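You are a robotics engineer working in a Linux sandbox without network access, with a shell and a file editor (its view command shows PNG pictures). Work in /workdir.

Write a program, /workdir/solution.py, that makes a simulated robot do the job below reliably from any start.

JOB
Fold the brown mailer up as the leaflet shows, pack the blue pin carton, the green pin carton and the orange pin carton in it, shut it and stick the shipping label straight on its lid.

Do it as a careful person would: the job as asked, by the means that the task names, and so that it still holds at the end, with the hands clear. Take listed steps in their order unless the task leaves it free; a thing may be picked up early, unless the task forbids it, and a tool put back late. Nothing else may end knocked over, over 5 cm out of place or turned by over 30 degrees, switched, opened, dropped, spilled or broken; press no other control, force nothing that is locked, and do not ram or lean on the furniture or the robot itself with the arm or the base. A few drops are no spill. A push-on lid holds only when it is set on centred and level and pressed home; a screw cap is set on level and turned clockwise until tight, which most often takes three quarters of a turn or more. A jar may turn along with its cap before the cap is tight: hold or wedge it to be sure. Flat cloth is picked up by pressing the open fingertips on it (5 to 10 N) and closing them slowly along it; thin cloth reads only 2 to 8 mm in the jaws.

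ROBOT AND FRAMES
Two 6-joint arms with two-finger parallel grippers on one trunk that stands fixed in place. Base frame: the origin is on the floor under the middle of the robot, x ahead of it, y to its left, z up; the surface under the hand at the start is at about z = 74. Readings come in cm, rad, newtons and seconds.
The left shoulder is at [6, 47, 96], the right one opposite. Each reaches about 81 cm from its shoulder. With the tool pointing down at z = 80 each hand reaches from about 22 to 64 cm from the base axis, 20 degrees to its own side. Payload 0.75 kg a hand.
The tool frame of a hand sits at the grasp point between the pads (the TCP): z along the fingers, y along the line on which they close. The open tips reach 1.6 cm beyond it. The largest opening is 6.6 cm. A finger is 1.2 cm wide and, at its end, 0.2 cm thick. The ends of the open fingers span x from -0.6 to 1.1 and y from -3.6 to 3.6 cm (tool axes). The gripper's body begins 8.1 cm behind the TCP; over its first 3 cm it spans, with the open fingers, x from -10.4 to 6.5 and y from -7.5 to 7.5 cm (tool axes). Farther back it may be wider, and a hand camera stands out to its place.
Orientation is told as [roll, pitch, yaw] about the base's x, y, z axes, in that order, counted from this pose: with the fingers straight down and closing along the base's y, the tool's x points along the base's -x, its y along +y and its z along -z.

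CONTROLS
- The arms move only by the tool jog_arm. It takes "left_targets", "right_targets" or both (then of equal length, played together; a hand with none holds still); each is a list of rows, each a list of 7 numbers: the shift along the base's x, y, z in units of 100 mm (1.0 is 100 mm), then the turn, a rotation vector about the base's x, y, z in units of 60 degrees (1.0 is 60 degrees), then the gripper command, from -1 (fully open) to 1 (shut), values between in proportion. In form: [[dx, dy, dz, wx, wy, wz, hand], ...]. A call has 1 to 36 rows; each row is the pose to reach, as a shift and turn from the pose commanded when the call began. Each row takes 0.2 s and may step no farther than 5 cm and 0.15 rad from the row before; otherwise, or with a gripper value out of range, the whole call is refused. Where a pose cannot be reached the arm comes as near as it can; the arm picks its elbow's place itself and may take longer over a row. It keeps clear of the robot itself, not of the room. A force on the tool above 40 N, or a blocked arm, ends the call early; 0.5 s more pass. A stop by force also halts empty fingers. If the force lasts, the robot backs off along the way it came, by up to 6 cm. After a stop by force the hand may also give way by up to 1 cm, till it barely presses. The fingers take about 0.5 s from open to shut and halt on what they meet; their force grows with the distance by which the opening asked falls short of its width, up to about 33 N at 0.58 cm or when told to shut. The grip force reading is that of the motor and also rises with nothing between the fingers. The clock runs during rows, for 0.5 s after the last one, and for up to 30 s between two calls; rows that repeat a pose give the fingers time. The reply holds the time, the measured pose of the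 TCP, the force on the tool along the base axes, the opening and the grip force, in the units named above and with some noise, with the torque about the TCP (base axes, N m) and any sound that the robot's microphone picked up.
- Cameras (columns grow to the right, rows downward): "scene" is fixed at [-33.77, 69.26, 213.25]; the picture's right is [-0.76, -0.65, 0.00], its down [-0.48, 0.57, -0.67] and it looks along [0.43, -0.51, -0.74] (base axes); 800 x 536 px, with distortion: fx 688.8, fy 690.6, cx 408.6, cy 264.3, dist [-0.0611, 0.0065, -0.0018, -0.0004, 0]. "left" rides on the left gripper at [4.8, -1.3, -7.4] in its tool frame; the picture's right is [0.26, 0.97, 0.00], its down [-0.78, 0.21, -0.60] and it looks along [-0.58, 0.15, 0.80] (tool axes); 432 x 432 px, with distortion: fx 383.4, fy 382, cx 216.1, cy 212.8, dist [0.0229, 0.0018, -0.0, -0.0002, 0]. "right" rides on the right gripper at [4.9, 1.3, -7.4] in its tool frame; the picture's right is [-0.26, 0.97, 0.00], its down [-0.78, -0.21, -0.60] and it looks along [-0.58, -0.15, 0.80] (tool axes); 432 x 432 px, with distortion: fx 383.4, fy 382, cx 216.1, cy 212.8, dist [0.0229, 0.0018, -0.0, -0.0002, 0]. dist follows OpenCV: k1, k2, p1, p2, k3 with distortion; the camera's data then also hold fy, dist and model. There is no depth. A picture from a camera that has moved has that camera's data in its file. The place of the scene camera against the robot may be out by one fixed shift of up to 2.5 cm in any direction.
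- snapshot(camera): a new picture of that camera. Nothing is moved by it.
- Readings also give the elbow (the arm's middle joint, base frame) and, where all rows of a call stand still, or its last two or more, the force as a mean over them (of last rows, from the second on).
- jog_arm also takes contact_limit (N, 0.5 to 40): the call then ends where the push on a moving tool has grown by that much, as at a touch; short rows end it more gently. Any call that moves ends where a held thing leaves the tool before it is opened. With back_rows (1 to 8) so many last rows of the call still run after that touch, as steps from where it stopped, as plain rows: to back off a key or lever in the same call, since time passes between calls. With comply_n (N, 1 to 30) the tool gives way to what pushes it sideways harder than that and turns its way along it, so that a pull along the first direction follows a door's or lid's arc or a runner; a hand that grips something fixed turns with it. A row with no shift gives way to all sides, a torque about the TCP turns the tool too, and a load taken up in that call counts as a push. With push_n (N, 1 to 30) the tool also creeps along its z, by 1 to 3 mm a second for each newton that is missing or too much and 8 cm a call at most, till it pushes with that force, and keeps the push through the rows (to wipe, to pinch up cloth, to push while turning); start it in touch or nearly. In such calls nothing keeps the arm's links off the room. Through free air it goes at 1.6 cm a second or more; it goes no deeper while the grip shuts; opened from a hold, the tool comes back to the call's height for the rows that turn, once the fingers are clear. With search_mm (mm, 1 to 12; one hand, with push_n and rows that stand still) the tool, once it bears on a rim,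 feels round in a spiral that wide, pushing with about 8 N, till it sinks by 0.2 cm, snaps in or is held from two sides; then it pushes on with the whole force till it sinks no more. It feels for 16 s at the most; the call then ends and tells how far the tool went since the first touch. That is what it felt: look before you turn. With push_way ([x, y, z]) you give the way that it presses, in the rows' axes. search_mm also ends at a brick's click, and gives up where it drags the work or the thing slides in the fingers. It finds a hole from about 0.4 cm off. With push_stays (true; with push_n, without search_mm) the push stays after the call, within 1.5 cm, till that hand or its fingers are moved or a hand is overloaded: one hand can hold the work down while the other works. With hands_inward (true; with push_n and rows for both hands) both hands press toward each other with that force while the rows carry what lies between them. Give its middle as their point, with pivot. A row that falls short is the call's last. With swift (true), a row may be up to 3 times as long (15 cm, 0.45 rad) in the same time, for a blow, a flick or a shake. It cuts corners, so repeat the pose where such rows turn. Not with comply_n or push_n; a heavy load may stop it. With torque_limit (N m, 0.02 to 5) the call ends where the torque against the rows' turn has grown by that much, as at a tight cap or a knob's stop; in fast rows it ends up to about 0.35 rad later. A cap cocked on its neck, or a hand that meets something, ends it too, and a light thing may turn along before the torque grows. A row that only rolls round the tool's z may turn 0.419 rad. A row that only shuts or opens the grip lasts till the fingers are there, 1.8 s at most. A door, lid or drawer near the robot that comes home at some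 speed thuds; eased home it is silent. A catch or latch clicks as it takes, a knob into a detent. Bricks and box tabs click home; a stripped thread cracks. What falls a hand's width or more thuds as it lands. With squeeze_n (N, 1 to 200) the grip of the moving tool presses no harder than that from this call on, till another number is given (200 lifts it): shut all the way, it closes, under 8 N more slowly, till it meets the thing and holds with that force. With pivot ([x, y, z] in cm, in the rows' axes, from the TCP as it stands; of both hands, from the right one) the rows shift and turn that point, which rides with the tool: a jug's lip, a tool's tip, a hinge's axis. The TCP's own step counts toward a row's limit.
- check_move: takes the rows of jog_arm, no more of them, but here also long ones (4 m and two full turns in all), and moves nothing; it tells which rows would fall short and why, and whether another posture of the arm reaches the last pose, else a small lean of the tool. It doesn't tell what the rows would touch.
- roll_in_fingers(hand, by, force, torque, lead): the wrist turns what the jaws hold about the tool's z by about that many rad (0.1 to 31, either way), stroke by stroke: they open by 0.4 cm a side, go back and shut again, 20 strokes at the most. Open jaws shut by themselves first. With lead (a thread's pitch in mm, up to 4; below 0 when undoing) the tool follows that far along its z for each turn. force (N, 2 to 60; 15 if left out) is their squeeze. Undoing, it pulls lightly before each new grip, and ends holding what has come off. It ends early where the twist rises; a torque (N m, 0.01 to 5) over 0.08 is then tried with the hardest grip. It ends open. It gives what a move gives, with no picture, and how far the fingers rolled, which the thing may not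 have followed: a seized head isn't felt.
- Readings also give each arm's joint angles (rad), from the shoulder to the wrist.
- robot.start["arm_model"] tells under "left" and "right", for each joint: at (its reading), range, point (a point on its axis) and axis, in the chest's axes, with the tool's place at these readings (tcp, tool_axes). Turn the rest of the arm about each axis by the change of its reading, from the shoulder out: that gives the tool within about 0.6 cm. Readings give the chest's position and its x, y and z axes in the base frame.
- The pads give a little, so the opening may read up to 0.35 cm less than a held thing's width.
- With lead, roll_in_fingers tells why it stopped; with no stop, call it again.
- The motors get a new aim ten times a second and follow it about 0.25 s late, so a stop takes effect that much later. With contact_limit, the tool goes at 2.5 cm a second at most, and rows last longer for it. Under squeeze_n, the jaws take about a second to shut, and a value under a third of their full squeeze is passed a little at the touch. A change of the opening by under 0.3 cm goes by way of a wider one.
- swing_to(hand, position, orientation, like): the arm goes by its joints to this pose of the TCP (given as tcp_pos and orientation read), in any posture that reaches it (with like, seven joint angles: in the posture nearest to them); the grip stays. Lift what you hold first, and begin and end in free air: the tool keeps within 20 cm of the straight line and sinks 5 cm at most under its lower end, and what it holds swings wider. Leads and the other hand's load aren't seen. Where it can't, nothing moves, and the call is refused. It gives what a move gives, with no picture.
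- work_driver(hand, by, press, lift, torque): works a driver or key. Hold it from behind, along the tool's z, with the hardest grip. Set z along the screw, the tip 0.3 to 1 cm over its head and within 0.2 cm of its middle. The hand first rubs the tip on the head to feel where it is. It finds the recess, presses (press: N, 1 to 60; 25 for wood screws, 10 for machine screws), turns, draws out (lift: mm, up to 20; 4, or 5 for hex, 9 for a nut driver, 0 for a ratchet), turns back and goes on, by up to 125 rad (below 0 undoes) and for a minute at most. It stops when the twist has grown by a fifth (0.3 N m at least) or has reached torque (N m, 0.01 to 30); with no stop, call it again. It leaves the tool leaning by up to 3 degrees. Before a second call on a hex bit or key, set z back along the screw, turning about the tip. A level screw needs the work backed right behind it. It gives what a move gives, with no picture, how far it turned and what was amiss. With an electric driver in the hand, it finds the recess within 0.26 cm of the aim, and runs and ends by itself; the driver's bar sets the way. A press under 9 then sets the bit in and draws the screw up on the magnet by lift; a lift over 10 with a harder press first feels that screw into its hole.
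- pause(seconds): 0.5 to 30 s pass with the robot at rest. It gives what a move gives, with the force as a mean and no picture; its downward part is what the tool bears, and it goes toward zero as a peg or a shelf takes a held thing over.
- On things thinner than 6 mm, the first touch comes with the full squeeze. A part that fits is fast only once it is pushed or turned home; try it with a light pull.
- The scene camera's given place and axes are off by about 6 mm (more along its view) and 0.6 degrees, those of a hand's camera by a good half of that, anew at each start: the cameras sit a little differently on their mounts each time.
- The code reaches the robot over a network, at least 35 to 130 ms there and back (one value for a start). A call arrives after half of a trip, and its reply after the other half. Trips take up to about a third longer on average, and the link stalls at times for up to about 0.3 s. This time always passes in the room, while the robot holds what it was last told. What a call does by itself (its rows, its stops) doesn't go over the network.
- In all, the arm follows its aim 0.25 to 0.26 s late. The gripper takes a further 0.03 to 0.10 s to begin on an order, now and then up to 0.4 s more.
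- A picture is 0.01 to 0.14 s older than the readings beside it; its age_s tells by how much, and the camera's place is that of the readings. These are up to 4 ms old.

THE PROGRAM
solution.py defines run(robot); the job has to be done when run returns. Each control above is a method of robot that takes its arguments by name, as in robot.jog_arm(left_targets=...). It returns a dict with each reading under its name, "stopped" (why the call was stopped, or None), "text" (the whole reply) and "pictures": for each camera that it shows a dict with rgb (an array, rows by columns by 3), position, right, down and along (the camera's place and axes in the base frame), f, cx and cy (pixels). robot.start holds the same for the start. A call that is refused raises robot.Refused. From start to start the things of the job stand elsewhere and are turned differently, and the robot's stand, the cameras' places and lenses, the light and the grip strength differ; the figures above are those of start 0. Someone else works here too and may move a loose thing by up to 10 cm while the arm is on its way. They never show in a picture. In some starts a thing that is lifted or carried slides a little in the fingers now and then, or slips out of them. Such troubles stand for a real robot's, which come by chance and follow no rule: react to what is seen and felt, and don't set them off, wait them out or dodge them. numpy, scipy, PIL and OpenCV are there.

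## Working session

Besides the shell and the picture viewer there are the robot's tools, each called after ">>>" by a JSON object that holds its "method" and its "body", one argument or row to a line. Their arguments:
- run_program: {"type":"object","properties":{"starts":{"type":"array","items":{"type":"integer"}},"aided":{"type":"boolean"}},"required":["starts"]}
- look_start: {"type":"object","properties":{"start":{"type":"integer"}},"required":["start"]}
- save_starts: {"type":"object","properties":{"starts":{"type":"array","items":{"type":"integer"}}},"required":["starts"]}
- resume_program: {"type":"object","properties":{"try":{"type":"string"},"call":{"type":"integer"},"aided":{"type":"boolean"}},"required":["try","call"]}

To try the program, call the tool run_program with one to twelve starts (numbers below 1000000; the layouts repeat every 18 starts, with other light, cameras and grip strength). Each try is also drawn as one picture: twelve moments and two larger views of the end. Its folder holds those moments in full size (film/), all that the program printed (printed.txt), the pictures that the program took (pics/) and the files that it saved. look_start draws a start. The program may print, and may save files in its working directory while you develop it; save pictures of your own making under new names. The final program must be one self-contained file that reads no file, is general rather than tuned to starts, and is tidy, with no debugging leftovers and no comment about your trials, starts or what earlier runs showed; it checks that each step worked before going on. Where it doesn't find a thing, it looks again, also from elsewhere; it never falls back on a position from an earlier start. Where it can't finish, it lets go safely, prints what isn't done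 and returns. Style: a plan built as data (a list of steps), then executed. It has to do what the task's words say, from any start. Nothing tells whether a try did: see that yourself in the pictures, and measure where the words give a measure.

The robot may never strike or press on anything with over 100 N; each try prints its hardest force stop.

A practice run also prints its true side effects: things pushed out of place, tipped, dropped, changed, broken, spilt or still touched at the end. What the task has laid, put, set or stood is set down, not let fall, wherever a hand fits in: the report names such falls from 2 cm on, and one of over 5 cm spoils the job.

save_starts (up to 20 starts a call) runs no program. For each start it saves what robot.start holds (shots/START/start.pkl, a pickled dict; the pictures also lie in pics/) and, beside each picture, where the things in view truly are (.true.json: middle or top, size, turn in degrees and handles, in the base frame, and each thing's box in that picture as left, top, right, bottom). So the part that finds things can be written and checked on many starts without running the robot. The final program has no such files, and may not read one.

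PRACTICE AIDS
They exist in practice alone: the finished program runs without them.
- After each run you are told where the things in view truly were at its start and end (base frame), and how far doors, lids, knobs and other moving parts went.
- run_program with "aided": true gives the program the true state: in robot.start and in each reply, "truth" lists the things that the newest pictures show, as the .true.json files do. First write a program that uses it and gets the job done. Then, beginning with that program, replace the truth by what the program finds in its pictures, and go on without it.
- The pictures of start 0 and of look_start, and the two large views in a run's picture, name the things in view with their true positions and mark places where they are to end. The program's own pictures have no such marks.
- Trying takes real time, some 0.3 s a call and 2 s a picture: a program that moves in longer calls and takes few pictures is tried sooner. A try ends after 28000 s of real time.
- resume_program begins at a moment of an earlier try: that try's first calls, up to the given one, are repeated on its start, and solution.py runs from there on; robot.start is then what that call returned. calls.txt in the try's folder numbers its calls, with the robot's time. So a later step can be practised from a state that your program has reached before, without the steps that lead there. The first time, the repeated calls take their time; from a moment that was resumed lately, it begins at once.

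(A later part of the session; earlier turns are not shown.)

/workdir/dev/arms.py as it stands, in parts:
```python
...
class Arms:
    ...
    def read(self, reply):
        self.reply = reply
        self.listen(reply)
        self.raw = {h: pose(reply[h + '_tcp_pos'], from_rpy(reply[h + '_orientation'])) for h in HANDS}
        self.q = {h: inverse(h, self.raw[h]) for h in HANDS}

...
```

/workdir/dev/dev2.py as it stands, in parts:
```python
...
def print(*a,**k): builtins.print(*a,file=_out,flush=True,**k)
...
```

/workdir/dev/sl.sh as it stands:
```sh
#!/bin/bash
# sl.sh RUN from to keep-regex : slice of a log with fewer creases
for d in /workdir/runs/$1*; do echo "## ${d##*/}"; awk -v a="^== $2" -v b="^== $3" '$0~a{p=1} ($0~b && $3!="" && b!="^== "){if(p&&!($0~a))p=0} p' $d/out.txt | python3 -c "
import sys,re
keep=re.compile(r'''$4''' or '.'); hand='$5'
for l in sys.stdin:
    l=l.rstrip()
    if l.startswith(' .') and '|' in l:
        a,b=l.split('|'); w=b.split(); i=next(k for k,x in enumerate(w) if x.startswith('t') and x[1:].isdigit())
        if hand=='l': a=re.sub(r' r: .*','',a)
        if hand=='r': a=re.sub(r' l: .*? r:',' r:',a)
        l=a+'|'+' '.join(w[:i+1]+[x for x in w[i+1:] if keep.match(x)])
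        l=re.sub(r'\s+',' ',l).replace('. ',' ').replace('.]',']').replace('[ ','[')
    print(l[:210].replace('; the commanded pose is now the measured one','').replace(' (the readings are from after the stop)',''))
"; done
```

```bash
cd /workdir/dev; grep -h 'TRIAL\|CRASH' ../runs/090*/out.txt | sed 's/np.float64//g'
```

```text
TRIAL F OK [[0.4, 0.2], [0.29, 0.07], 19, (26, 24), [9.6, 4.9], [15.1, 13.6], [20.7, 19.6], [26.8, 25.0], (0.0)]
TRIAL H OK [[0.5, -0.3], [0.43, 0.21], 22, (23, 24), [9.3, 7.9], [14.0, 13.3], [20.9, 19.0], [25.7, 24.1], (0.0)]
TRIAL J OK [[0.0, 0.0], [0.27, 0.07], 20, (16, 11), [9.9, 9.6], [15.1, 15.2], [20.8, 21.3], [26.7, 26.8], (0.0)]
TRIAL I OK [[0.1, 0.2], [0.27, 0.09], 20, (25, 25), [9.0, 9.3], [14.8, 14.7], [20.6, 19.9], [26.2, 25.5], (0.0)]
TRIAL E OK [[0.6, 0.2], [0.43, 0.23], 21, (19, 22), [9.7, 7.7], [16.3, 13.8], [29.6, 19.6], [37.5, 24.3], (0.3)]
TRIAL A slip12 [[7.0, 0.2], [0.3, 0.08], 20, (20, 14), [22.8, 4.4], (0.0)]
TRIAL F slip24 [[6.9, 0.1], [0.22, 0.01], 19, (26, 22), [16.9, 10.9], [23.2, 16.2], [66.1, 21.3], (2.1)]
TRIAL H OK [[14.7, 0.3], [0.44, 0.17], 21, (22, 22), [24.4, 8.9], [32.0, 14.5], [38.3, 20.4], [45.1, 25.6], (0.2)]
TRIAL J slip12 [[13.9, 0.3], [0.23, -0.03], 16, (16, 13), [67.1, 11.3], (0.0)]
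TRIAL I slip12 [[14.0, 0.3], [0.27, 0.01], 16, (25, 22), [61.4, 10.6], (0.0)]
TRIAL E slip12 [[13.4, 0.4], [0.4, 0.24], 23, (19, 16), [67.3, 11.7], (0.0)]
TRIAL A slip12 [[13.7, 0.4], [0.28, 0.14], 3, (10, 10), [32.4, 1.4], (0.0)]
TRIAL F slip12 [[13.2, 0.4], [0.19, -0.02], 16, (24, 24), [66.6, 11.5], (0.0)]
TRIAL H OK [[13.7, 0.3], [0.45, 0.17], 20, (22, 21), [24.8, 11.0], [30.6, 17.0], [38.8, 23.6], [43.6, 28.2], (0.2)]
TRIAL J slip12 [[13.1, 1.3], [0.22, -0.02], 16, (17, 12), [62.1, 12.5], (0.0)]
TRIAL I slip18 [[14.3, 1.2], [0.28, -0.01], 16, (22, 26), [33.8, 11.5], [64.0, 16.2], (2.2)]
TRIAL E slip12 [[14.1, 1.3], [0.38, 0.19], 20, (20, 17), [68.6, 11.0], (0.0)]
TRIAL A slip12 [[14.4, 1.4], [0.34, 0.09], 3, (14, 16), [32.3, 4.3], (0.0)]
```

```bash
cd /workdir/dev; ./sl.sh 088_start30 roll_side_right roll_side_right++ 'back|front|Rb|Rf|R[oit]|lid' r| grep -v 'bear_down\|lift_off\|drop_flap' | cut -c1-150 | head -16;  for r in 18 27 29 21; do ./sl.sh 088_start$r square_walls_right shift_tray_38 'back|front|Rb|Rf|R[oit]' r | awk '/^==|^##|lock side|heard/{if(!/^== (flat|roll)/)print substr($0,1,40);next} /roll_side:(617|621|622)|flatten_top:655|bear_on/{sub(/.*\|/,"");sub(/.* t-?[0-9]+ /,"");l=$0; gsub(/front/,"f",l); gsub(/back/,"b",l); gsub(/ R[fb]e[=~][0-9]+/,"",l); printf "%s; ",l} /lock_side:668/{print ""}' | cut -c1-900; done; grep -n "def roll_side\|def flatten_top\|def lock_side" job.py
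```

```text
## 088_start30
== roll_side_right call 181 t 297.0
 .[182] roll_side:611 r: e[0.1 -0.1 -0.2] F[3 1 -2] w0.94 |[42.5 1.5] y0 t0 front=87 back=88 lid~8 Ro=40 Ri=22 Rfe~84 Rbe~89
 .[183] roll_side:612 r: e[0.4 -1.3 -1.2] F[-2 -7 -6] w6.5 |[42.8 1.6] y1 t0 front=87 back~88 lid~8 Ro=90 Ri=21 Rfe=90 Rbe=91
 .[184] roll_side:614 r: e[2.4 -3.1 -0.8] F[-2 -17 2] w5.52 |[43.8 2.5] y6 t2 front=86 back~88 lid~8 Ro=91 Ri=21 Rfe=102 Rbe=108
 .[185] roll_side:614 r: e[3.4 -3.4 0.4] F[-4 -22 13] w5.16 |[44.4 3.5] y9 t0 front=85 back~88 lid~8 Ro=92 Rt=4 Ri=21 Rfe=115 Rbe=140
 .[186] roll_side:614 r: e[3.1 -1.9 2.6] F[-8 -23 26] w3.48 |[44.7 3.8] y10 t0 front=85 back~88 lid~8 Ro=92 Rt=15 Ri=21 Rfe=118 Rbe=146
 .[187] roll_side:614 r: e[2.7 -0.5 3.4] F[-3 -13 25] w1.88 |[44.7 3.8] y10 t0 front=86 back~88 lid~8 Ro=92 Rt=11 Ri=21 Rfe=111 Rbe=132
 .[188] roll_side:616 r: e[0.7 -0.7 0.1] F[-1 -5 7] w0.0 |[44.6 3.8] y10 t0 front=86 back~88 lid~8 Ro=90 Rt=5 Ri=22 Rfe=93 Rbe=96
 .[189] roll_side:617 r: e[-1.5 -2.2 -3.5] F[-9 -12 14] w0.0 |[44.7 3.8] y10 t0 front=86 back~88 lid~8 Ro=90 Rt=5 Ri=24 Rfe=93 Rbe=94
 .[190] roll_side:620 r: e[0.7 -1.5 -1 ] F[4 0 -5] w2.32 |[45.4 4.4] y14 t1 front=87 back~88 lid~8 Ro=91 Rt=6 Ri=17 Rfe=101 Rbe=99
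roll side: the right wall has not closed
 .[191] recover:919 r: e[0.5 -0.9 0.1] F[-3 -7 0] w4.76 |[45.7 4.8] y16 t1 front=87 back~88 lid~8 Ro=91 Rt=7 Ri=13 Rfe=102 Rbe=98
 .[192] recover:920 r: e[-0.2 0 -0.4] F[0 -0 -3] w4.82 |[45.4 4.5] y14 t0 front=87 back~88 lid~8 Ro=50 Rt=2 Ri=24 Rfe=84 Rbe~98
LOOK 17 [194] r ok=False flaw=0.375 m=19 sh=0.16 e[-3.1  -1.96] y-8.1 back=86+2 front=87-0 Ri=24+51
LOOK 18 [196] rr ok=True flaw=0.002 m=229 sh=0.91 e[-0.04  0.35] y0.5 back=86+1 front=87-4 Ri=24+50
## 088_start18
== square_walls_right call 162 t 263.0
f=84 b=78 Ro=90 Rt=55 Ri=124; == lock_side_right call 189 t 313.2
f=84 b=80 Ro=90 Rt=57 Ri=122; f=84 b=80 Ro=90 Rt=59 Ri=120; f=84 b=80 Ro=90 Rt=60 Ri=120; f=84 b=80 Ro=90 Rt=60 Ri=120; f=84 b=81 Ro=90 Rt=60 Ri=119; f=84 b=81 Ro=90 Rt=61 Ri=119; f=84 b=81 Ro=90 Rt=60 Ri=120; f=84 b=81 Ro=90 Rt=61 Ri=119; f=84 b=81 Ro=90 Rt=61 Ri=119; f=84 b=81 Ro=90 Rt=61 Ri=118; f=84 b=81 Ro=90 Rt=61 Ri=118; f=84 b=81 Ro=90 Rt=62 Ri=118; f=84 b=81 Ro=90 Rt=60 Ri=120; f=84 b=81 Ro=90 Rt=61 Ri=119; f=84 b=81 Ro=90 Rt=61 Ri=119; f=84 b=81 Ro=90 Rt=62 Ri=118; f=84 b=81 Ro=90 Rt=62 Ri=118; f=84 b=81 Ro=90 Rt=62 Ri=118; lock side: the right wall has not clicke
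== square_walls_right+ call 222 t 362.4
f=84 b=90 Ro=90 Rt=61 Ri=119; == lock_side_right+ call 247 t 407.4
   ! 251 ['heard: click, click']
f=84 b=89 Ro=90 Rt=81 Ri=99; 
## 088_start27
== square_walls_right call 124 t 202.0
f=84 b~92 Ro=90 Rt=56 Ri=123; == lock_side_right call 149 t 245.8
f=84 b~92 Ro=90 Rt=59 Ri=120; f=84 b~92 Ro=90 Rt=60 Ri=120; f=84 b~92 Ro=90 Rt=60 Ri=119; f=84 b~92 Ro=90 Rt=61 Ri=119; f=84 b~92 Ro=90 Rt=61 Ri=118; f=84 b~92 Ro=90 Rt=62 Ri=118; f=84 b=81 Ro=90 Rt=60 Ri=119; f=84 b=81 Ro=90 Rt=61 Ri=119; f=84 b=81 Ro=90 Rt=62 Ri=118; f=84 b=81 Ro=90 Rt=62 Ri=117; f=84 b=81 Ro=90 Rt=63 Ri=117; f=84 b=81 Ro=90 Rt=64 Ri=116; f=84 b=82 Ro=90 Rt=60 Ri=119; f=84 b=82 Ro=90 Rt=61 Ri=118; f=84 b=82 Ro=90 Rt=62 Ri=118; f=84 b=82 Ro=90 Rt=63 Ri=117; f=84 b=82 Ro=90 Rt=64 Ri=116; f=84 b=82 Ro=90 Rt=64 Ri=115; lock side: the right wall has not clicke
== square_walls_right+ call 182 t 294.4
f=85 b=90 Ro=90 Rt=61 Ri=118; == lock_side_right+ call 207 t 337.1
   ! 212 ['heard: click, click']
f=84 b=88 Ro=90 Rt=80 Ri=100; 
## 088_start29
== square_walls_right call 175 t 267.6
f=87 b=89 Ro=90 Rt=60 Ri=120; == lock_side_right call 202 t 318.9
f=86 b=89 Ro=90 Rt=58 Ri=122; f=86 b=89 Ro=90 Rt=60 Ri=120; f=86 b=89 Ro=90 Rt=60 Ri=120; f=86 b=89 Ro=90 Rt=60 Ri=119; f=86 b=89 Ro=90 Rt=61 Ri=119; f=86 b=89 Ro=90 Rt=61 Ri=119; f=86 b=89 Ro=90 Rt=60 Ri=120; f=86 b=89 Ro=90 Rt=60 Ri=119; f=86 b=89 Ro=90 Rt=61 Ri=119; f=86 b=89 Ro=90 Rt=61 Ri=118; f=86 b=89 Ro=90 Rt=62 Ri=118; f=86 b=89 Ro=90 Rt=62 Ri=118; f=86 b=89 Ro=90 Rt=60 Ri=120; f=86 b=89 Ro=90 Rt=60 Ri=119; f=86 b=89 Ro=90 Rt=61 Ri=119; f=86 b=89 Ro=90 Rt=61 Ri=119; f=86 b=89 Ro=90 Rt=62 Ri=118; f=86 b=89 Ro=90 Rt=62 Ri=118; lock side: the right wall has not clicke
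== square_walls_right+ call 235 t 367.7
f=86 b=88 Ro=90 Rt=60 Ri=120; == lock_side_right+ call 256 t 402.7
f=86 b=88 Ro=90 Rt=61 Ri=118; f=86 b=88 Ro=90 Rt=62 Ri=117; f=86 b=88 Ro=90 Rt=63 Ri=116; f=86 b=88 Ro=90 Rt=65 Ri=115; f=86 b=88 Ro=90 Rt=66 Ri=114; f=86 b=88 Ro=90 Rt=67 Ri=113; f=86 b=88 Ro=90 Rt=72 Ri=108; f=86 b=88 Ro=90 Rt=73 Ri=107; f=86 b=88 Ro=90 Rt=74 Ri=106; f=86 b=88 Ro=90 Rt=75 Ri=105; f=86 b=88 Ro=90 Rt=76 Ri=104; f=86 b=88 Ro=90 Rt=77 Ri=103; f=86 b=87 Ro=90 Rt=70 Ri=110; f=86 b=87 Ro=90 Rt=70 Ri=110; f=86 b=87 Ro=90 Rt=71 Ri=109; f=86 b=87 Ro=90 Rt=72 Ri=108; f=86 b=87 Ro=90 Rt=73 Ri=107; f=86 b=87 Ro=90 Rt=74 Ri=106; lock side: the right wall has not clicke
== square_walls_right++ call 289 t 451.9
f=85 b=87 Ro=90 Rt=80 Ri=101; == lock_side_right++ call 313 t 490.2
f=85 b=87 Ro=90 Rt=66 Ri=114; f=85 b=87 Ro=90 Rt=69 Ri=111; f=85 b=87 Ro=90 Rt=72 Ri=108; f=85 b=87 Ro=90 Rt=78 Ri=102;    ! 321 ['heard: click, click']
f=85 b=87 Ro=90 Rt=81 Ri=99; 
## 088_start21
== square_walls_right call 155 t 238.3
f=85 b=90 Ro=90 Rt=59 Ri=120; == lock_side_right call 181 t 284.3
f=85 b=89 Ro=90 Rt=67 Ri=113; f=85 b=89 Ro=90 Rt=70 Ri=110;    ! 187 ['heard: click, click']
f=84 b=89 Ro=90 Rt=81 Ri=100; 
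605:def roll_side(job, hand):
636:def flatten_top(job, hand):
656:def lock_side(job, hand):
```

```bash
cd /workdir/dev; for d in ../runs/088_start*; do echo "## ${d##*_}"; python3 - $d <<'E'
import sys,re
L=open(sys.argv[1]+'/out.txt').read().split('\n'); step=''
for i,l in enumerate(L):
    if l.startswith('=='): step=l.split()[1]
    if 'roll_side:612' in l and not step.endswith('+'):
        h=step[10]; o=[]
        for m in (L[i-1],l,L[i+1]):
            a,b=m.split('|'); a=re.sub(r' r: .*','',a) if h=='l' else re.sub(r' l: .*? r:',' r:',a)
            o.append(re.sub(r'\s+',' ',a[a.index(' e['):a.index(' w')]).replace('. ',' ')*(m is not L[i-1])+' '+' '.join(re.findall(h.upper()+r'[oti][=~]\S+',b)))
        print(h,' | '.join(o))
E
done; ./sl.sh 088_start29 roll_side_right lock_side_right 'back|front|R[oit]' r | cut -c1-140 | sed -n 8,26p; ./sl.sh 088_start18 square_walls_right roll_side_right 'back|front|R[oit]' r | cut -c1-140 | head -8;  ./sl.sh 088_start27 square_walls_right roll_side_right 'back|front|R[oit]' r | cut -c1-140 | head -8
```

```text
## start18
r  Ro~83 Ri=25 |  e[ 0.7 -1.1 -0.9] F[-0 -2 -3.] Ro=86 Ri=10 |  e[ 0.3 -0.2 0.1] F[-2 -4 3.] Ro=91 Rt=10 Ri=51
l  Lo~84 Li=24 |  e[ 0.1 0.6 -0.4] F[-1 4 -3.] Lo=90 Lt=6 Li=28 |  e[0.2 0.4 0 ] F[-2 5 3.] Lo=90 Lt=12 Li=60
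## start20
r  Ro~39 Ri=22 |  e[ 1.7 -2.4 -0.9] F[-3 -9 -5.] Ro=72 Rt=-4 Ri=-4 |  e[ 0.3 -0.1 0.1] F[-1 -3 3.] Ro=90 Rt=11 Ri=52
l  Lo~83 Li=25 |  e[-0.1 0.1 -0.2] F[-1 1 -3.] Lo=90 Li=25 |  e[0.2 0 0.2] F[-2 3 2.] Lo=90 Lt=9 Li=54
## start21
r  Ro~40 Ri=22 |  e[ 0.5 -0.8 -0.7] F[-1 -6 -2.] Ro=90 Rt=6 Ri=25 |  e[ 0.4 -0.2 0.1] F[-3 -6 4.] Ro=90 Rt=12 Ri=58
l  Lo~84 Li=23 |  e[ 0.1 0.4 -0.4] F[-1 2 -2.] Lo=90 Lt=2 Li=23 |  e[0.5 0.4 0.1] F[-2 4 3.] Lo=90 Lt=11 Li=54
## start22
## start23
r  Ro~83 Ri=23 |  e[-0.1 -0.3 -0.5] F[-1 -2 -2.] Ro=90 Rt=4 Ri=26 |  e[ 0.4 -0.3 0.1] F[-3 -5 3.] Ro=90 Rt=12 Ri=52
l  Lo~83 Li=24 |  e[ 0.1 0.4 -0.3] F[-1 3 -3.] Lo=90 Lt=4 Li=28 |  e[0.4 0.4 0.2] F[-2 4 3.] Lo=90 Lt=12 Li=54
## start24
r  Ro~38 Ri=23 |  e[ 0.2 -0.7 -0.7] F[-1 -4 -2.] Ro=90 Rt=5 Ri=27 |  e[ 0.4 -0.3 0.1] F[-2 -3 2.] Ro=90 Rt=10 Ri=56
l  Lo~83 Li=24 |  e[-0 0.3 -0.3] F[-1 2 -2.] Lo=90 Lt=3 Li=26 |  e[0.4 0.3 0.1] F[-2 5 2.] Lo=90 Lt=11 Li=55
## start26
r  Ro~83 Ri=24 |  e[-0 -0.1 -0.3] F[ 0 -1 -2.] Ro=90 Ri=24 |  e[ 0.2 -0 0.1] F[-3 -4 3.] Ro=90 Rt=9 Ri=53
l  Lo~85 Li=22 |  e[ 0.5 0.8 -0.9] F[ 0 4 -6.] Lo=90 Lt=5 Li=21 |  e[0.6 0.3 0.2] F[-2 4 3.] Lo=90 Lt=12 Li=53
## start27
r  Ro~40 Ri=21 |  e[ 1.2 -2.3 -1.2] F[ 2 -4 -6.] Ro=76 Rt=-4 Ri=-10 |  e[ 1.9 -2.4 -0.6] F[ -3 -14 2.] Ro=94 Rt=10 Ri=9
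l  Lo~84 Li=23 |  e[ 0.3 0.4 -0.2] F[-2 2 -2.] Lo=90 Lt=2 Li=23 |  e[0.5 0.4 0.2] F[-2 4 2.] Lo=90 Lt=11 Li=54
## start29
r  Ro~84 Ri=23 |  e[ 0.2 -0.3 -0.2] F[-1 -2 -3.] Ro=90 Ri=24 |  e[ 0.4 -0.3 0 ] F[-2 -4 3.] Ro=90 Rt=10 Ri=51
l  Lo~85 Li=22 |  e[-0.1 0.8 -0.9] F[-2 6 -4.] Lo=90 Lt=6 Li=22 |  e[0.2 0.1 0.2] F[-3 3 3.] Lo=91 Lt=13 Li=54
## start30
r  Ro=40 Ri=22 |  e[ 0.4 -1.3 -1.2] F[-2 -7 -6.] Ro=90 Ri=21 |  e[ 2.4 -3.1 -0.8] F[ -2 -17 2.] Ro=91 Ri=21
   ! 188 ['stopped in row 2 (right hand): the held thing left the tool']
 .[189] roll_side:614 r: e[-0 0.3 0.3] F[-2 -2 -1] w1.86 |[42.5 8.8] y1 t0 front=87 back=89 Ro=90 Rt=14 Ri=139
 .[190] roll_side:616 r: e[-1 0.5 -0.5] F[-5 -7 2] w1.61 |[42.5 8.8] y1 t0 front=87 back=89 Ro=90 Rt=21 Ri=137
 .[191] roll_side:617 r: e[-1.3 0.3 -0.8] F[-7 -6 25] w0.81 |[42.5 8.8] y1 t0 front=87 back=89 Ro=90 Rt=60 Ri=120
 .[192] roll_side:620 r: e[-0.7 0.8 0.1] F[3 8 -3] w2.44 |[42.6 8.8] y1 t0 front=87 back=89 Ro=90 Rt=42 Ri=125
== flatten_top_right call 192 t 299.7
 .[193] flatten_top:648 r: e[-0.4 0.6 0.7] F[-2 -5 2] w4.8 |[42.4 8.8] y0 t0 front=87 back~89 Ro=90 Rt=30 Ri=79
 .[194] flatten_top:649 r: e[-0.2 0.5 1.4] F[-3 -6 24] w4.68 |[42.4 8.8] y0 t0 front=87 back~89 Ro=90 Rt=30 Ri=79
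 .[195] flatten_top:651 r: e[-1.6 0.2 -1.9] F[2 2 -1] w4.81 |[42.4 8.8] y0 t0 front=87 back~89 Ro=82 Rt=30 Ri=79
 .[196] flatten_top:651 r: e[-0.5 0.2 -0.7] F[4 -0 16] w4.97 |[42.4 8.8] y0 t0 front=87 back~89 Ro=82 Rt=32 Ri=92
 .[197] flatten_top:651 r: e[-0.1 0.3 -0.3] F[2 -4 20] w5.02 |[42.4 8.8] y0 t0 front=87 back~89 Ro=83 Rt=29 Ri=96
 .[198] flatten_top:651 r: e[-0.1 0.3 -0.2] F[2 -1 21] w4.93 |[42.4 8.8] y0 t0 front=87 back~89 Ro=84 Rt=23 Ri=105
 .[199] flatten_top:651 r: e[0 -0.3 0 ] F[2 -5 9] w5.02 |[42.3 8.7] y0 t0 front=87 back~89 Ro=89 Rt=23 Ri=127
 .[200] flatten_top:652 r: e[-2.4 1 -1.9] F[-5 -1 -10] w5.11 |[42.3 8.7] y-1 t1 front=87 back~89 Ro=90 Rt=12 Ri=140
   ! 201 ['stopped in row 4 (right hand): the held thing left the tool']
 .[202] flatten_top:653 r: e[-0.3 0.3 -0.2] F[3 3 -2] w4.82 |[42.5 8.8] y0 t0 front=86 back~89 Ro=90 Rt=22 Ri=81
== roll_side_right+ call 238 t 370.1
 .[239] roll_side:611 r: e[0.1 -0.2 -0 ] F[4 3 -2] w6.6 |[42.2 8.5] y-1 t0 front=86 back=89 Ro=51 Rt=33 Ri=81
 .[240] roll_side:612 r: e[-0.1 -0.1 -0 ] F[-3 -2 2] w6.6 |[42.2 8.5] y0 t0 front=86 back~89 Ro=51 Rt=33 Ri=81
## 088_start18
== square_walls_right call 162 t 263.0
 .[163] square_walls:566 r: e[0 0.2 -0.2] F[3 2 0] w4.0 |[41.8 2.3] y0 t0 front=84 back=74 Ro~83 Ri=25
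LOOK 10 [165] r ok=False flaw=0.080 m=121 sh=0.74 e[ 0.64 -0.39] y-0.3 back=74+0 front=84+0 Lbe=-17-14
LOOK 11 [167] rr ok=True flaw=0.013 m=276 sh=0.85 e[ 0.59 -0.4 ] y-0.3 back=74+0 front=84+0 Lbe=-17-14
 .[168] square_walls:572 r: e[-0.1 -0.2 0.1] F[1 -1 1] w0.0 |[41.8 2.3] y0 t0 front=84 back=74 Ro~83 Ri~25
 .[169] square_walls:573 r: e[0.2 -0.3 -0.1] F[4 1 -1] w0.0 |[41.8 2.3] y0 t0 front=84 back=92 Ro~83 Ri~25
LOOK 12 [171] r ok=True flaw=0.007 m=146 sh=0.92 e[ 0.68 -0.31] y-0.4 back=92+0 front=84-0 Lbe=-17-14
## 088_start27
== square_walls_right call 124 t 202.0
 .[125] square_walls:566 r: e[0.1 0.1 -0.1] F[3 3 -1] w4.0 |[41.9 1.4] y0 t0 front=85 back=73 Ro~40 Ri=21
LOOK 9 [127] r ok=True flaw=0.005 m=136 sh=0.94 e[0.59 0.59] y0.8 back=73-0 front=85+0
 .[128] square_walls:572 r: e[0.2 -0.2 -0 ] F[0 1 2] w0.0 |[41.9 1.4] y0 t0 front=85 back=73 Ro~40 Ri~21
 .[129] square_walls:573 r: e[0.2 -0.3 -0.4] F[5 1 -2] w0.0 |[41.9 1.4] y0 t0 front=85 back=92 Ro~40 Ri~21
LOOK 10 [131] r ok=True flaw=0.009 m=165 sh=0.93 e[0.65 0.61] y0.7 back=92+0 front=86+0
== square_walls_right+ call 182 t 294.4
```

```bash
cd /workdir/dev; ls -la; wc -l kin.py arms.py model.py see.py job.py; cat edlib.py; cat mk2.py
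```

```text
total 656
drwxr-xr-x 2 agent agent  4096 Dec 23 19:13 .
drwxr-xr-x 7 agent agent  4096 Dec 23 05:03 ..
-rw-r--r-- 1 agent agent   239 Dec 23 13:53 a.txt
-rw-r--r-- 1 agent agent 10204 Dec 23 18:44 arms.py
-rw-r--r-- 1 agent agent  7747 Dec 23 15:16 arms_old.py
-rw-r--r-- 1 agent agent  9398 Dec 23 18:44 arms_v3.py
-rw-r--r-- 1 agent agent   254 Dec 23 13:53 b.txt
-rw-r--r-- 1 agent agent  1195 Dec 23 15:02 c1.py
-rw-r--r-- 1 agent agent   972 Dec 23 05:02 cam0.py
-rw-r--r-- 1 agent agent   235 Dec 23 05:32 chk.py
-rw-r--r-- 1 agent agent  4248 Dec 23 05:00 core0.py
-rw-r--r-- 1 agent agent  6517 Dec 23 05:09 core1.py
-rw-r--r-- 1 agent agent  7267 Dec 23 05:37 core2.py
-rw-r--r-- 1 agent agent  6766 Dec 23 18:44 dev2.py
-rw-r--r-- 1 agent agent  3733 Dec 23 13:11 devrun.py
-rw-r--r-- 1 agent agent  4157 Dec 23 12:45 dry.py
-rw-r--r-- 1 agent agent  6245 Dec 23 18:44 dry2.py
-rw-r--r-- 1 agent agent  3402 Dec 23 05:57 dz.py
-rw-r--r-- 1 agent agent  1877 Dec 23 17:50 e1.py
-rw-r--r-- 1 agent agent  3103 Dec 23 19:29 e2.py
-rw-r--r-- 1 agent agent   886 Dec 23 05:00 e3.py
-rw-r--r-- 1 agent agent  1847 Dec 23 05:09 e4.py
-rw-r--r-- 1 agent agent  1979 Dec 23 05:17 e5.py
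-rw-r--r-- 1 agent agent  1131 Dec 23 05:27 e6.py
-rw-r--r-- 1 agent agent   673 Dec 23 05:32 e7.py
-rw-r--r-- 1 agent agent  1212 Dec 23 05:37 e8.py
-rw-r--r-- 1 agent agent   741 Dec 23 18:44 edlib.py
-rw-r--r-- 1 agent agent 14169 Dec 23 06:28 fold1.py
-rw-r--r-- 1 agent agent 16865 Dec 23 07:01 fold2.py
-rw-r--r-- 1 agent agent  1151 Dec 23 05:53 grid.py
-rw-r--r-- 1 agent agent 48836 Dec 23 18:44 job.py
-rw-r--r-- 1 agent agent 40085 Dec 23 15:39 job_v1.py
-rw-r--r-- 1 agent agent 42160 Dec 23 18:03 job_v2.py
-rw-r--r-- 1 agent agent 47123 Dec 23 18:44 job_v3.py
-rw-r--r-- 1 agent agent  2937 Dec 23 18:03 kin.py
-rw-r--r-- 1 agent agent  1434 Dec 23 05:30 kp.py
-rw-r--r-- 1 agent agent  1771 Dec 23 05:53 lay.py
-rw-r--r-- 1 agent agent   526 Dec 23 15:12 lay2.py
-rw-r--r-- 1 agent agent   866 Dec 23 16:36 lg.py
-rw-r--r-- 1 agent agent   546 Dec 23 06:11 mk.py
-rw-r--r-- 1 agent agent  1439 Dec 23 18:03 mk2.py
-rw-r--r-- 1 agent agent  2075 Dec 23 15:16 model.py
-rw-r--r-- 1 agent agent  2071 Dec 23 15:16 model_old.py
-rw-r--r-- 1 agent agent   486 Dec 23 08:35 o1.py
-rw-r--r-- 1 agent agent   628 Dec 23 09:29 o2.py
-rw-r--r-- 1 agent agent  2533 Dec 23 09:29 o3.py
-rw-r--r-- 1 agent agent  1003 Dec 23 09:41 o4.py
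-rw-r--r-- 1 agent agent  1940 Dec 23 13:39 o5.py
-rw-r--r-- 1 agent agent  2464 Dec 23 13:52 o6.py
-rw-r--r-- 1 agent agent  1484 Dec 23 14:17 o7.py
-rw-r--r-- 1 agent agent  2862 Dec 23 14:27 o8.py
-rw-r--r-- 1 agent agent  4373 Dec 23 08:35 opt.py
-rw-r--r-- 1 agent agent  3563 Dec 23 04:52 outline.py
-rw-r--r-- 1 agent agent  1793 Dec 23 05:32 p1.py
-rw-r--r-- 1 agent agent  1202 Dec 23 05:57 s1.py
-rw-r--r-- 1 agent agent   917 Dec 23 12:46 s2.out
-rw-r--r-- 1 agent agent  1478 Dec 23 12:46 s2.py
-rw-r--r-- 1 agent agent  1902 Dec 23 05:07 sag.py
-rw-r--r-- 1 agent agent 20163 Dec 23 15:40 see.py
-rw-r--r-- 1 agent agent 14026 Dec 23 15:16 see_old.py
-rwxr-xr-x 1 agent agent   899 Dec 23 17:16 sl.sh
-rw-r--r-- 1 agent agent  1737 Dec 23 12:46 srch.py
-rw-r--r-- 1 agent agent   906 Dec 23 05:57 t1.py
-rw-r--r-- 1 agent agent   959 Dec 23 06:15 t2.py
-rw-r--r-- 1 agent agent   616 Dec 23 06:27 tab.py
-rwxr-xr-x 1 agent agent   249 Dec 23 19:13 tr.sh
-rw-r--r-- 1 agent agent  1156 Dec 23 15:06 v1.py
-rw-r--r-- 1 agent agent  1192 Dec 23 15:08 v2.py
-rw-r--r-- 1 agent agent   331 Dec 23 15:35 v3.py
-rw-r--r-- 1 agent agent   455 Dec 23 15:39 v4.py
-rw-r--r-- 1 agent agent  1501 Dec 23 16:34 v5.py
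-rw-r--r-- 1 agent agent   922 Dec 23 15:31 vb.py
-rw-r--r-- 1 agent agent  1631 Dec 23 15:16 vlib.py
-rw-r--r-- 1 agent agent  7255 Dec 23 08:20 x1.py
-rw-r--r-- 1 agent agent  1005 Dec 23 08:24 x2.py
-rw-r--r-- 1 agent agent  1607 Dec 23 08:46 x3.py
-rw-r--r-- 1 agent agent 19915 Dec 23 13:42 x4.py
-rw-r--r-- 1 agent agent 14108 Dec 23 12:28 x4_cf.py
-rw-r--r-- 1 agent agent 13524 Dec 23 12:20 x4_old.py
-rw-r--r-- 1 agent agent  1067 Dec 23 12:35 x5.py
-rw-r--r-- 1 agent agent  1149 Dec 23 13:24 x6.py
-rw-r--r-- 1 agent agent  6079 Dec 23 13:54 x7.py
-rw-r--r-- 1 agent agent  2851 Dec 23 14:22 x8.py
-rw-r--r-- 1 agent agent   489 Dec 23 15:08 x9.py
-rw-r--r-- 1 agent agent  1559 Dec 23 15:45 y1.py
  113 kin.py
  223 arms.py
   37 model.py
  339 see.py
  965 job.py
 1677 total
import re
import sys; FN=globals().get('FN','job.py'); s=open(FN).read()
def rep(a,b,n=1):
    global s
    assert s.count(a)>=1,a
    s=s.replace(a,b) if n==0 else s.replace(a,b,n)
def func(name,new):
    global s
    m=re.search(rf'^def {name}\(.*?(?=^\S|\Z)',s[s.index(f'def {name}('):].replace(f'def {name}(',f'def {name}(',1),re.S|re.M)
def func(name,new):
    global s
    i=s.index(f'\ndef {name}(')+1; j=re.search(r'\n\n\n',s[i:]); j=i+j.start() if j else len(s)
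    s=s[:i]+new.strip('\n')+s[j:]
def meth(name,new):
    global s
    i=s.index(f'\n    def {name}(')+1; j=re.search(r'\n\n(    def |    @|\n)',s[i:]); j=i+j.start() if j else len(s)
    s=s[:i]+new.strip('\n')+s[j:]
def save(): open(FN,'w').write(s.rstrip('\n')+'\n')
# python3 mk2.py [override] [retry] [% stop] [# nsteps] [@ TRY:mark[:first] ...] [+ extra.py]
import sys,pickle,glob,re
a=sys.argv[1:]; res=[]; stop=None; extra=''; n=99
if '+' in a: i=a.index('+'); extra=open(a[i+1]).read(); a=a[:i]+a[i+2:]
if '%' in a: i=a.index('%'); stop=a[i+1]; a=a[:i]+a[i+2:]
if 'n' in a: i=a.index('n'); n=int(a[i+1]); a=a[:i]+a[i+2:]
if '@' in a:
    i=a.index('@')
    for spec in a[i+1:]:
        t,m,*first=spec.split(':'); first=(first or [m])[0]
        d=sorted(glob.glob(f'/workdir/runs/{t}')+glob.glob(f'/workdir/runs/{t}_*'))[0]; M=pickle.load(open(d+'/marks.pkl','rb'))
        st=list(pickle.loads(M[m])); snaps={int(l.split()[0].rstrip(':.')) for l in open(d+'/calls.txt') if 'snapshot' in l}
        while st[0] in snaps: st[0]-=1
        clock=float(re.search(rf'^== {re.escape(m)} call \d+ t (\S+)',open(d+'/out.txt').read(),re.M).group(1))
        res.append((clock,pickle.dumps(tuple(st)),first)); print('try',d.split('/')[-1],'call',st[0],'t',clock)
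    a=a[:i]
lib=''.join(open(f).read() for f in ['kin.py','arms.py','model.py','see.py'])
open('/workdir/solution.py','w').write(f'RESUMES={res!r}; STOP={stop!r}; NSTEPS={n}; OVERRIDE={"override" in a}; RETRY={"retry" in a}; JOB0={lib.count(chr(10))+1}\n'+lib+open('job.py').read().replace('def carry_out(job, plan):','def carry_out(job, plan, first=0):').replace('index, failures = 0,','index, failures = first,')+extra+open('dev2.py').read())
```

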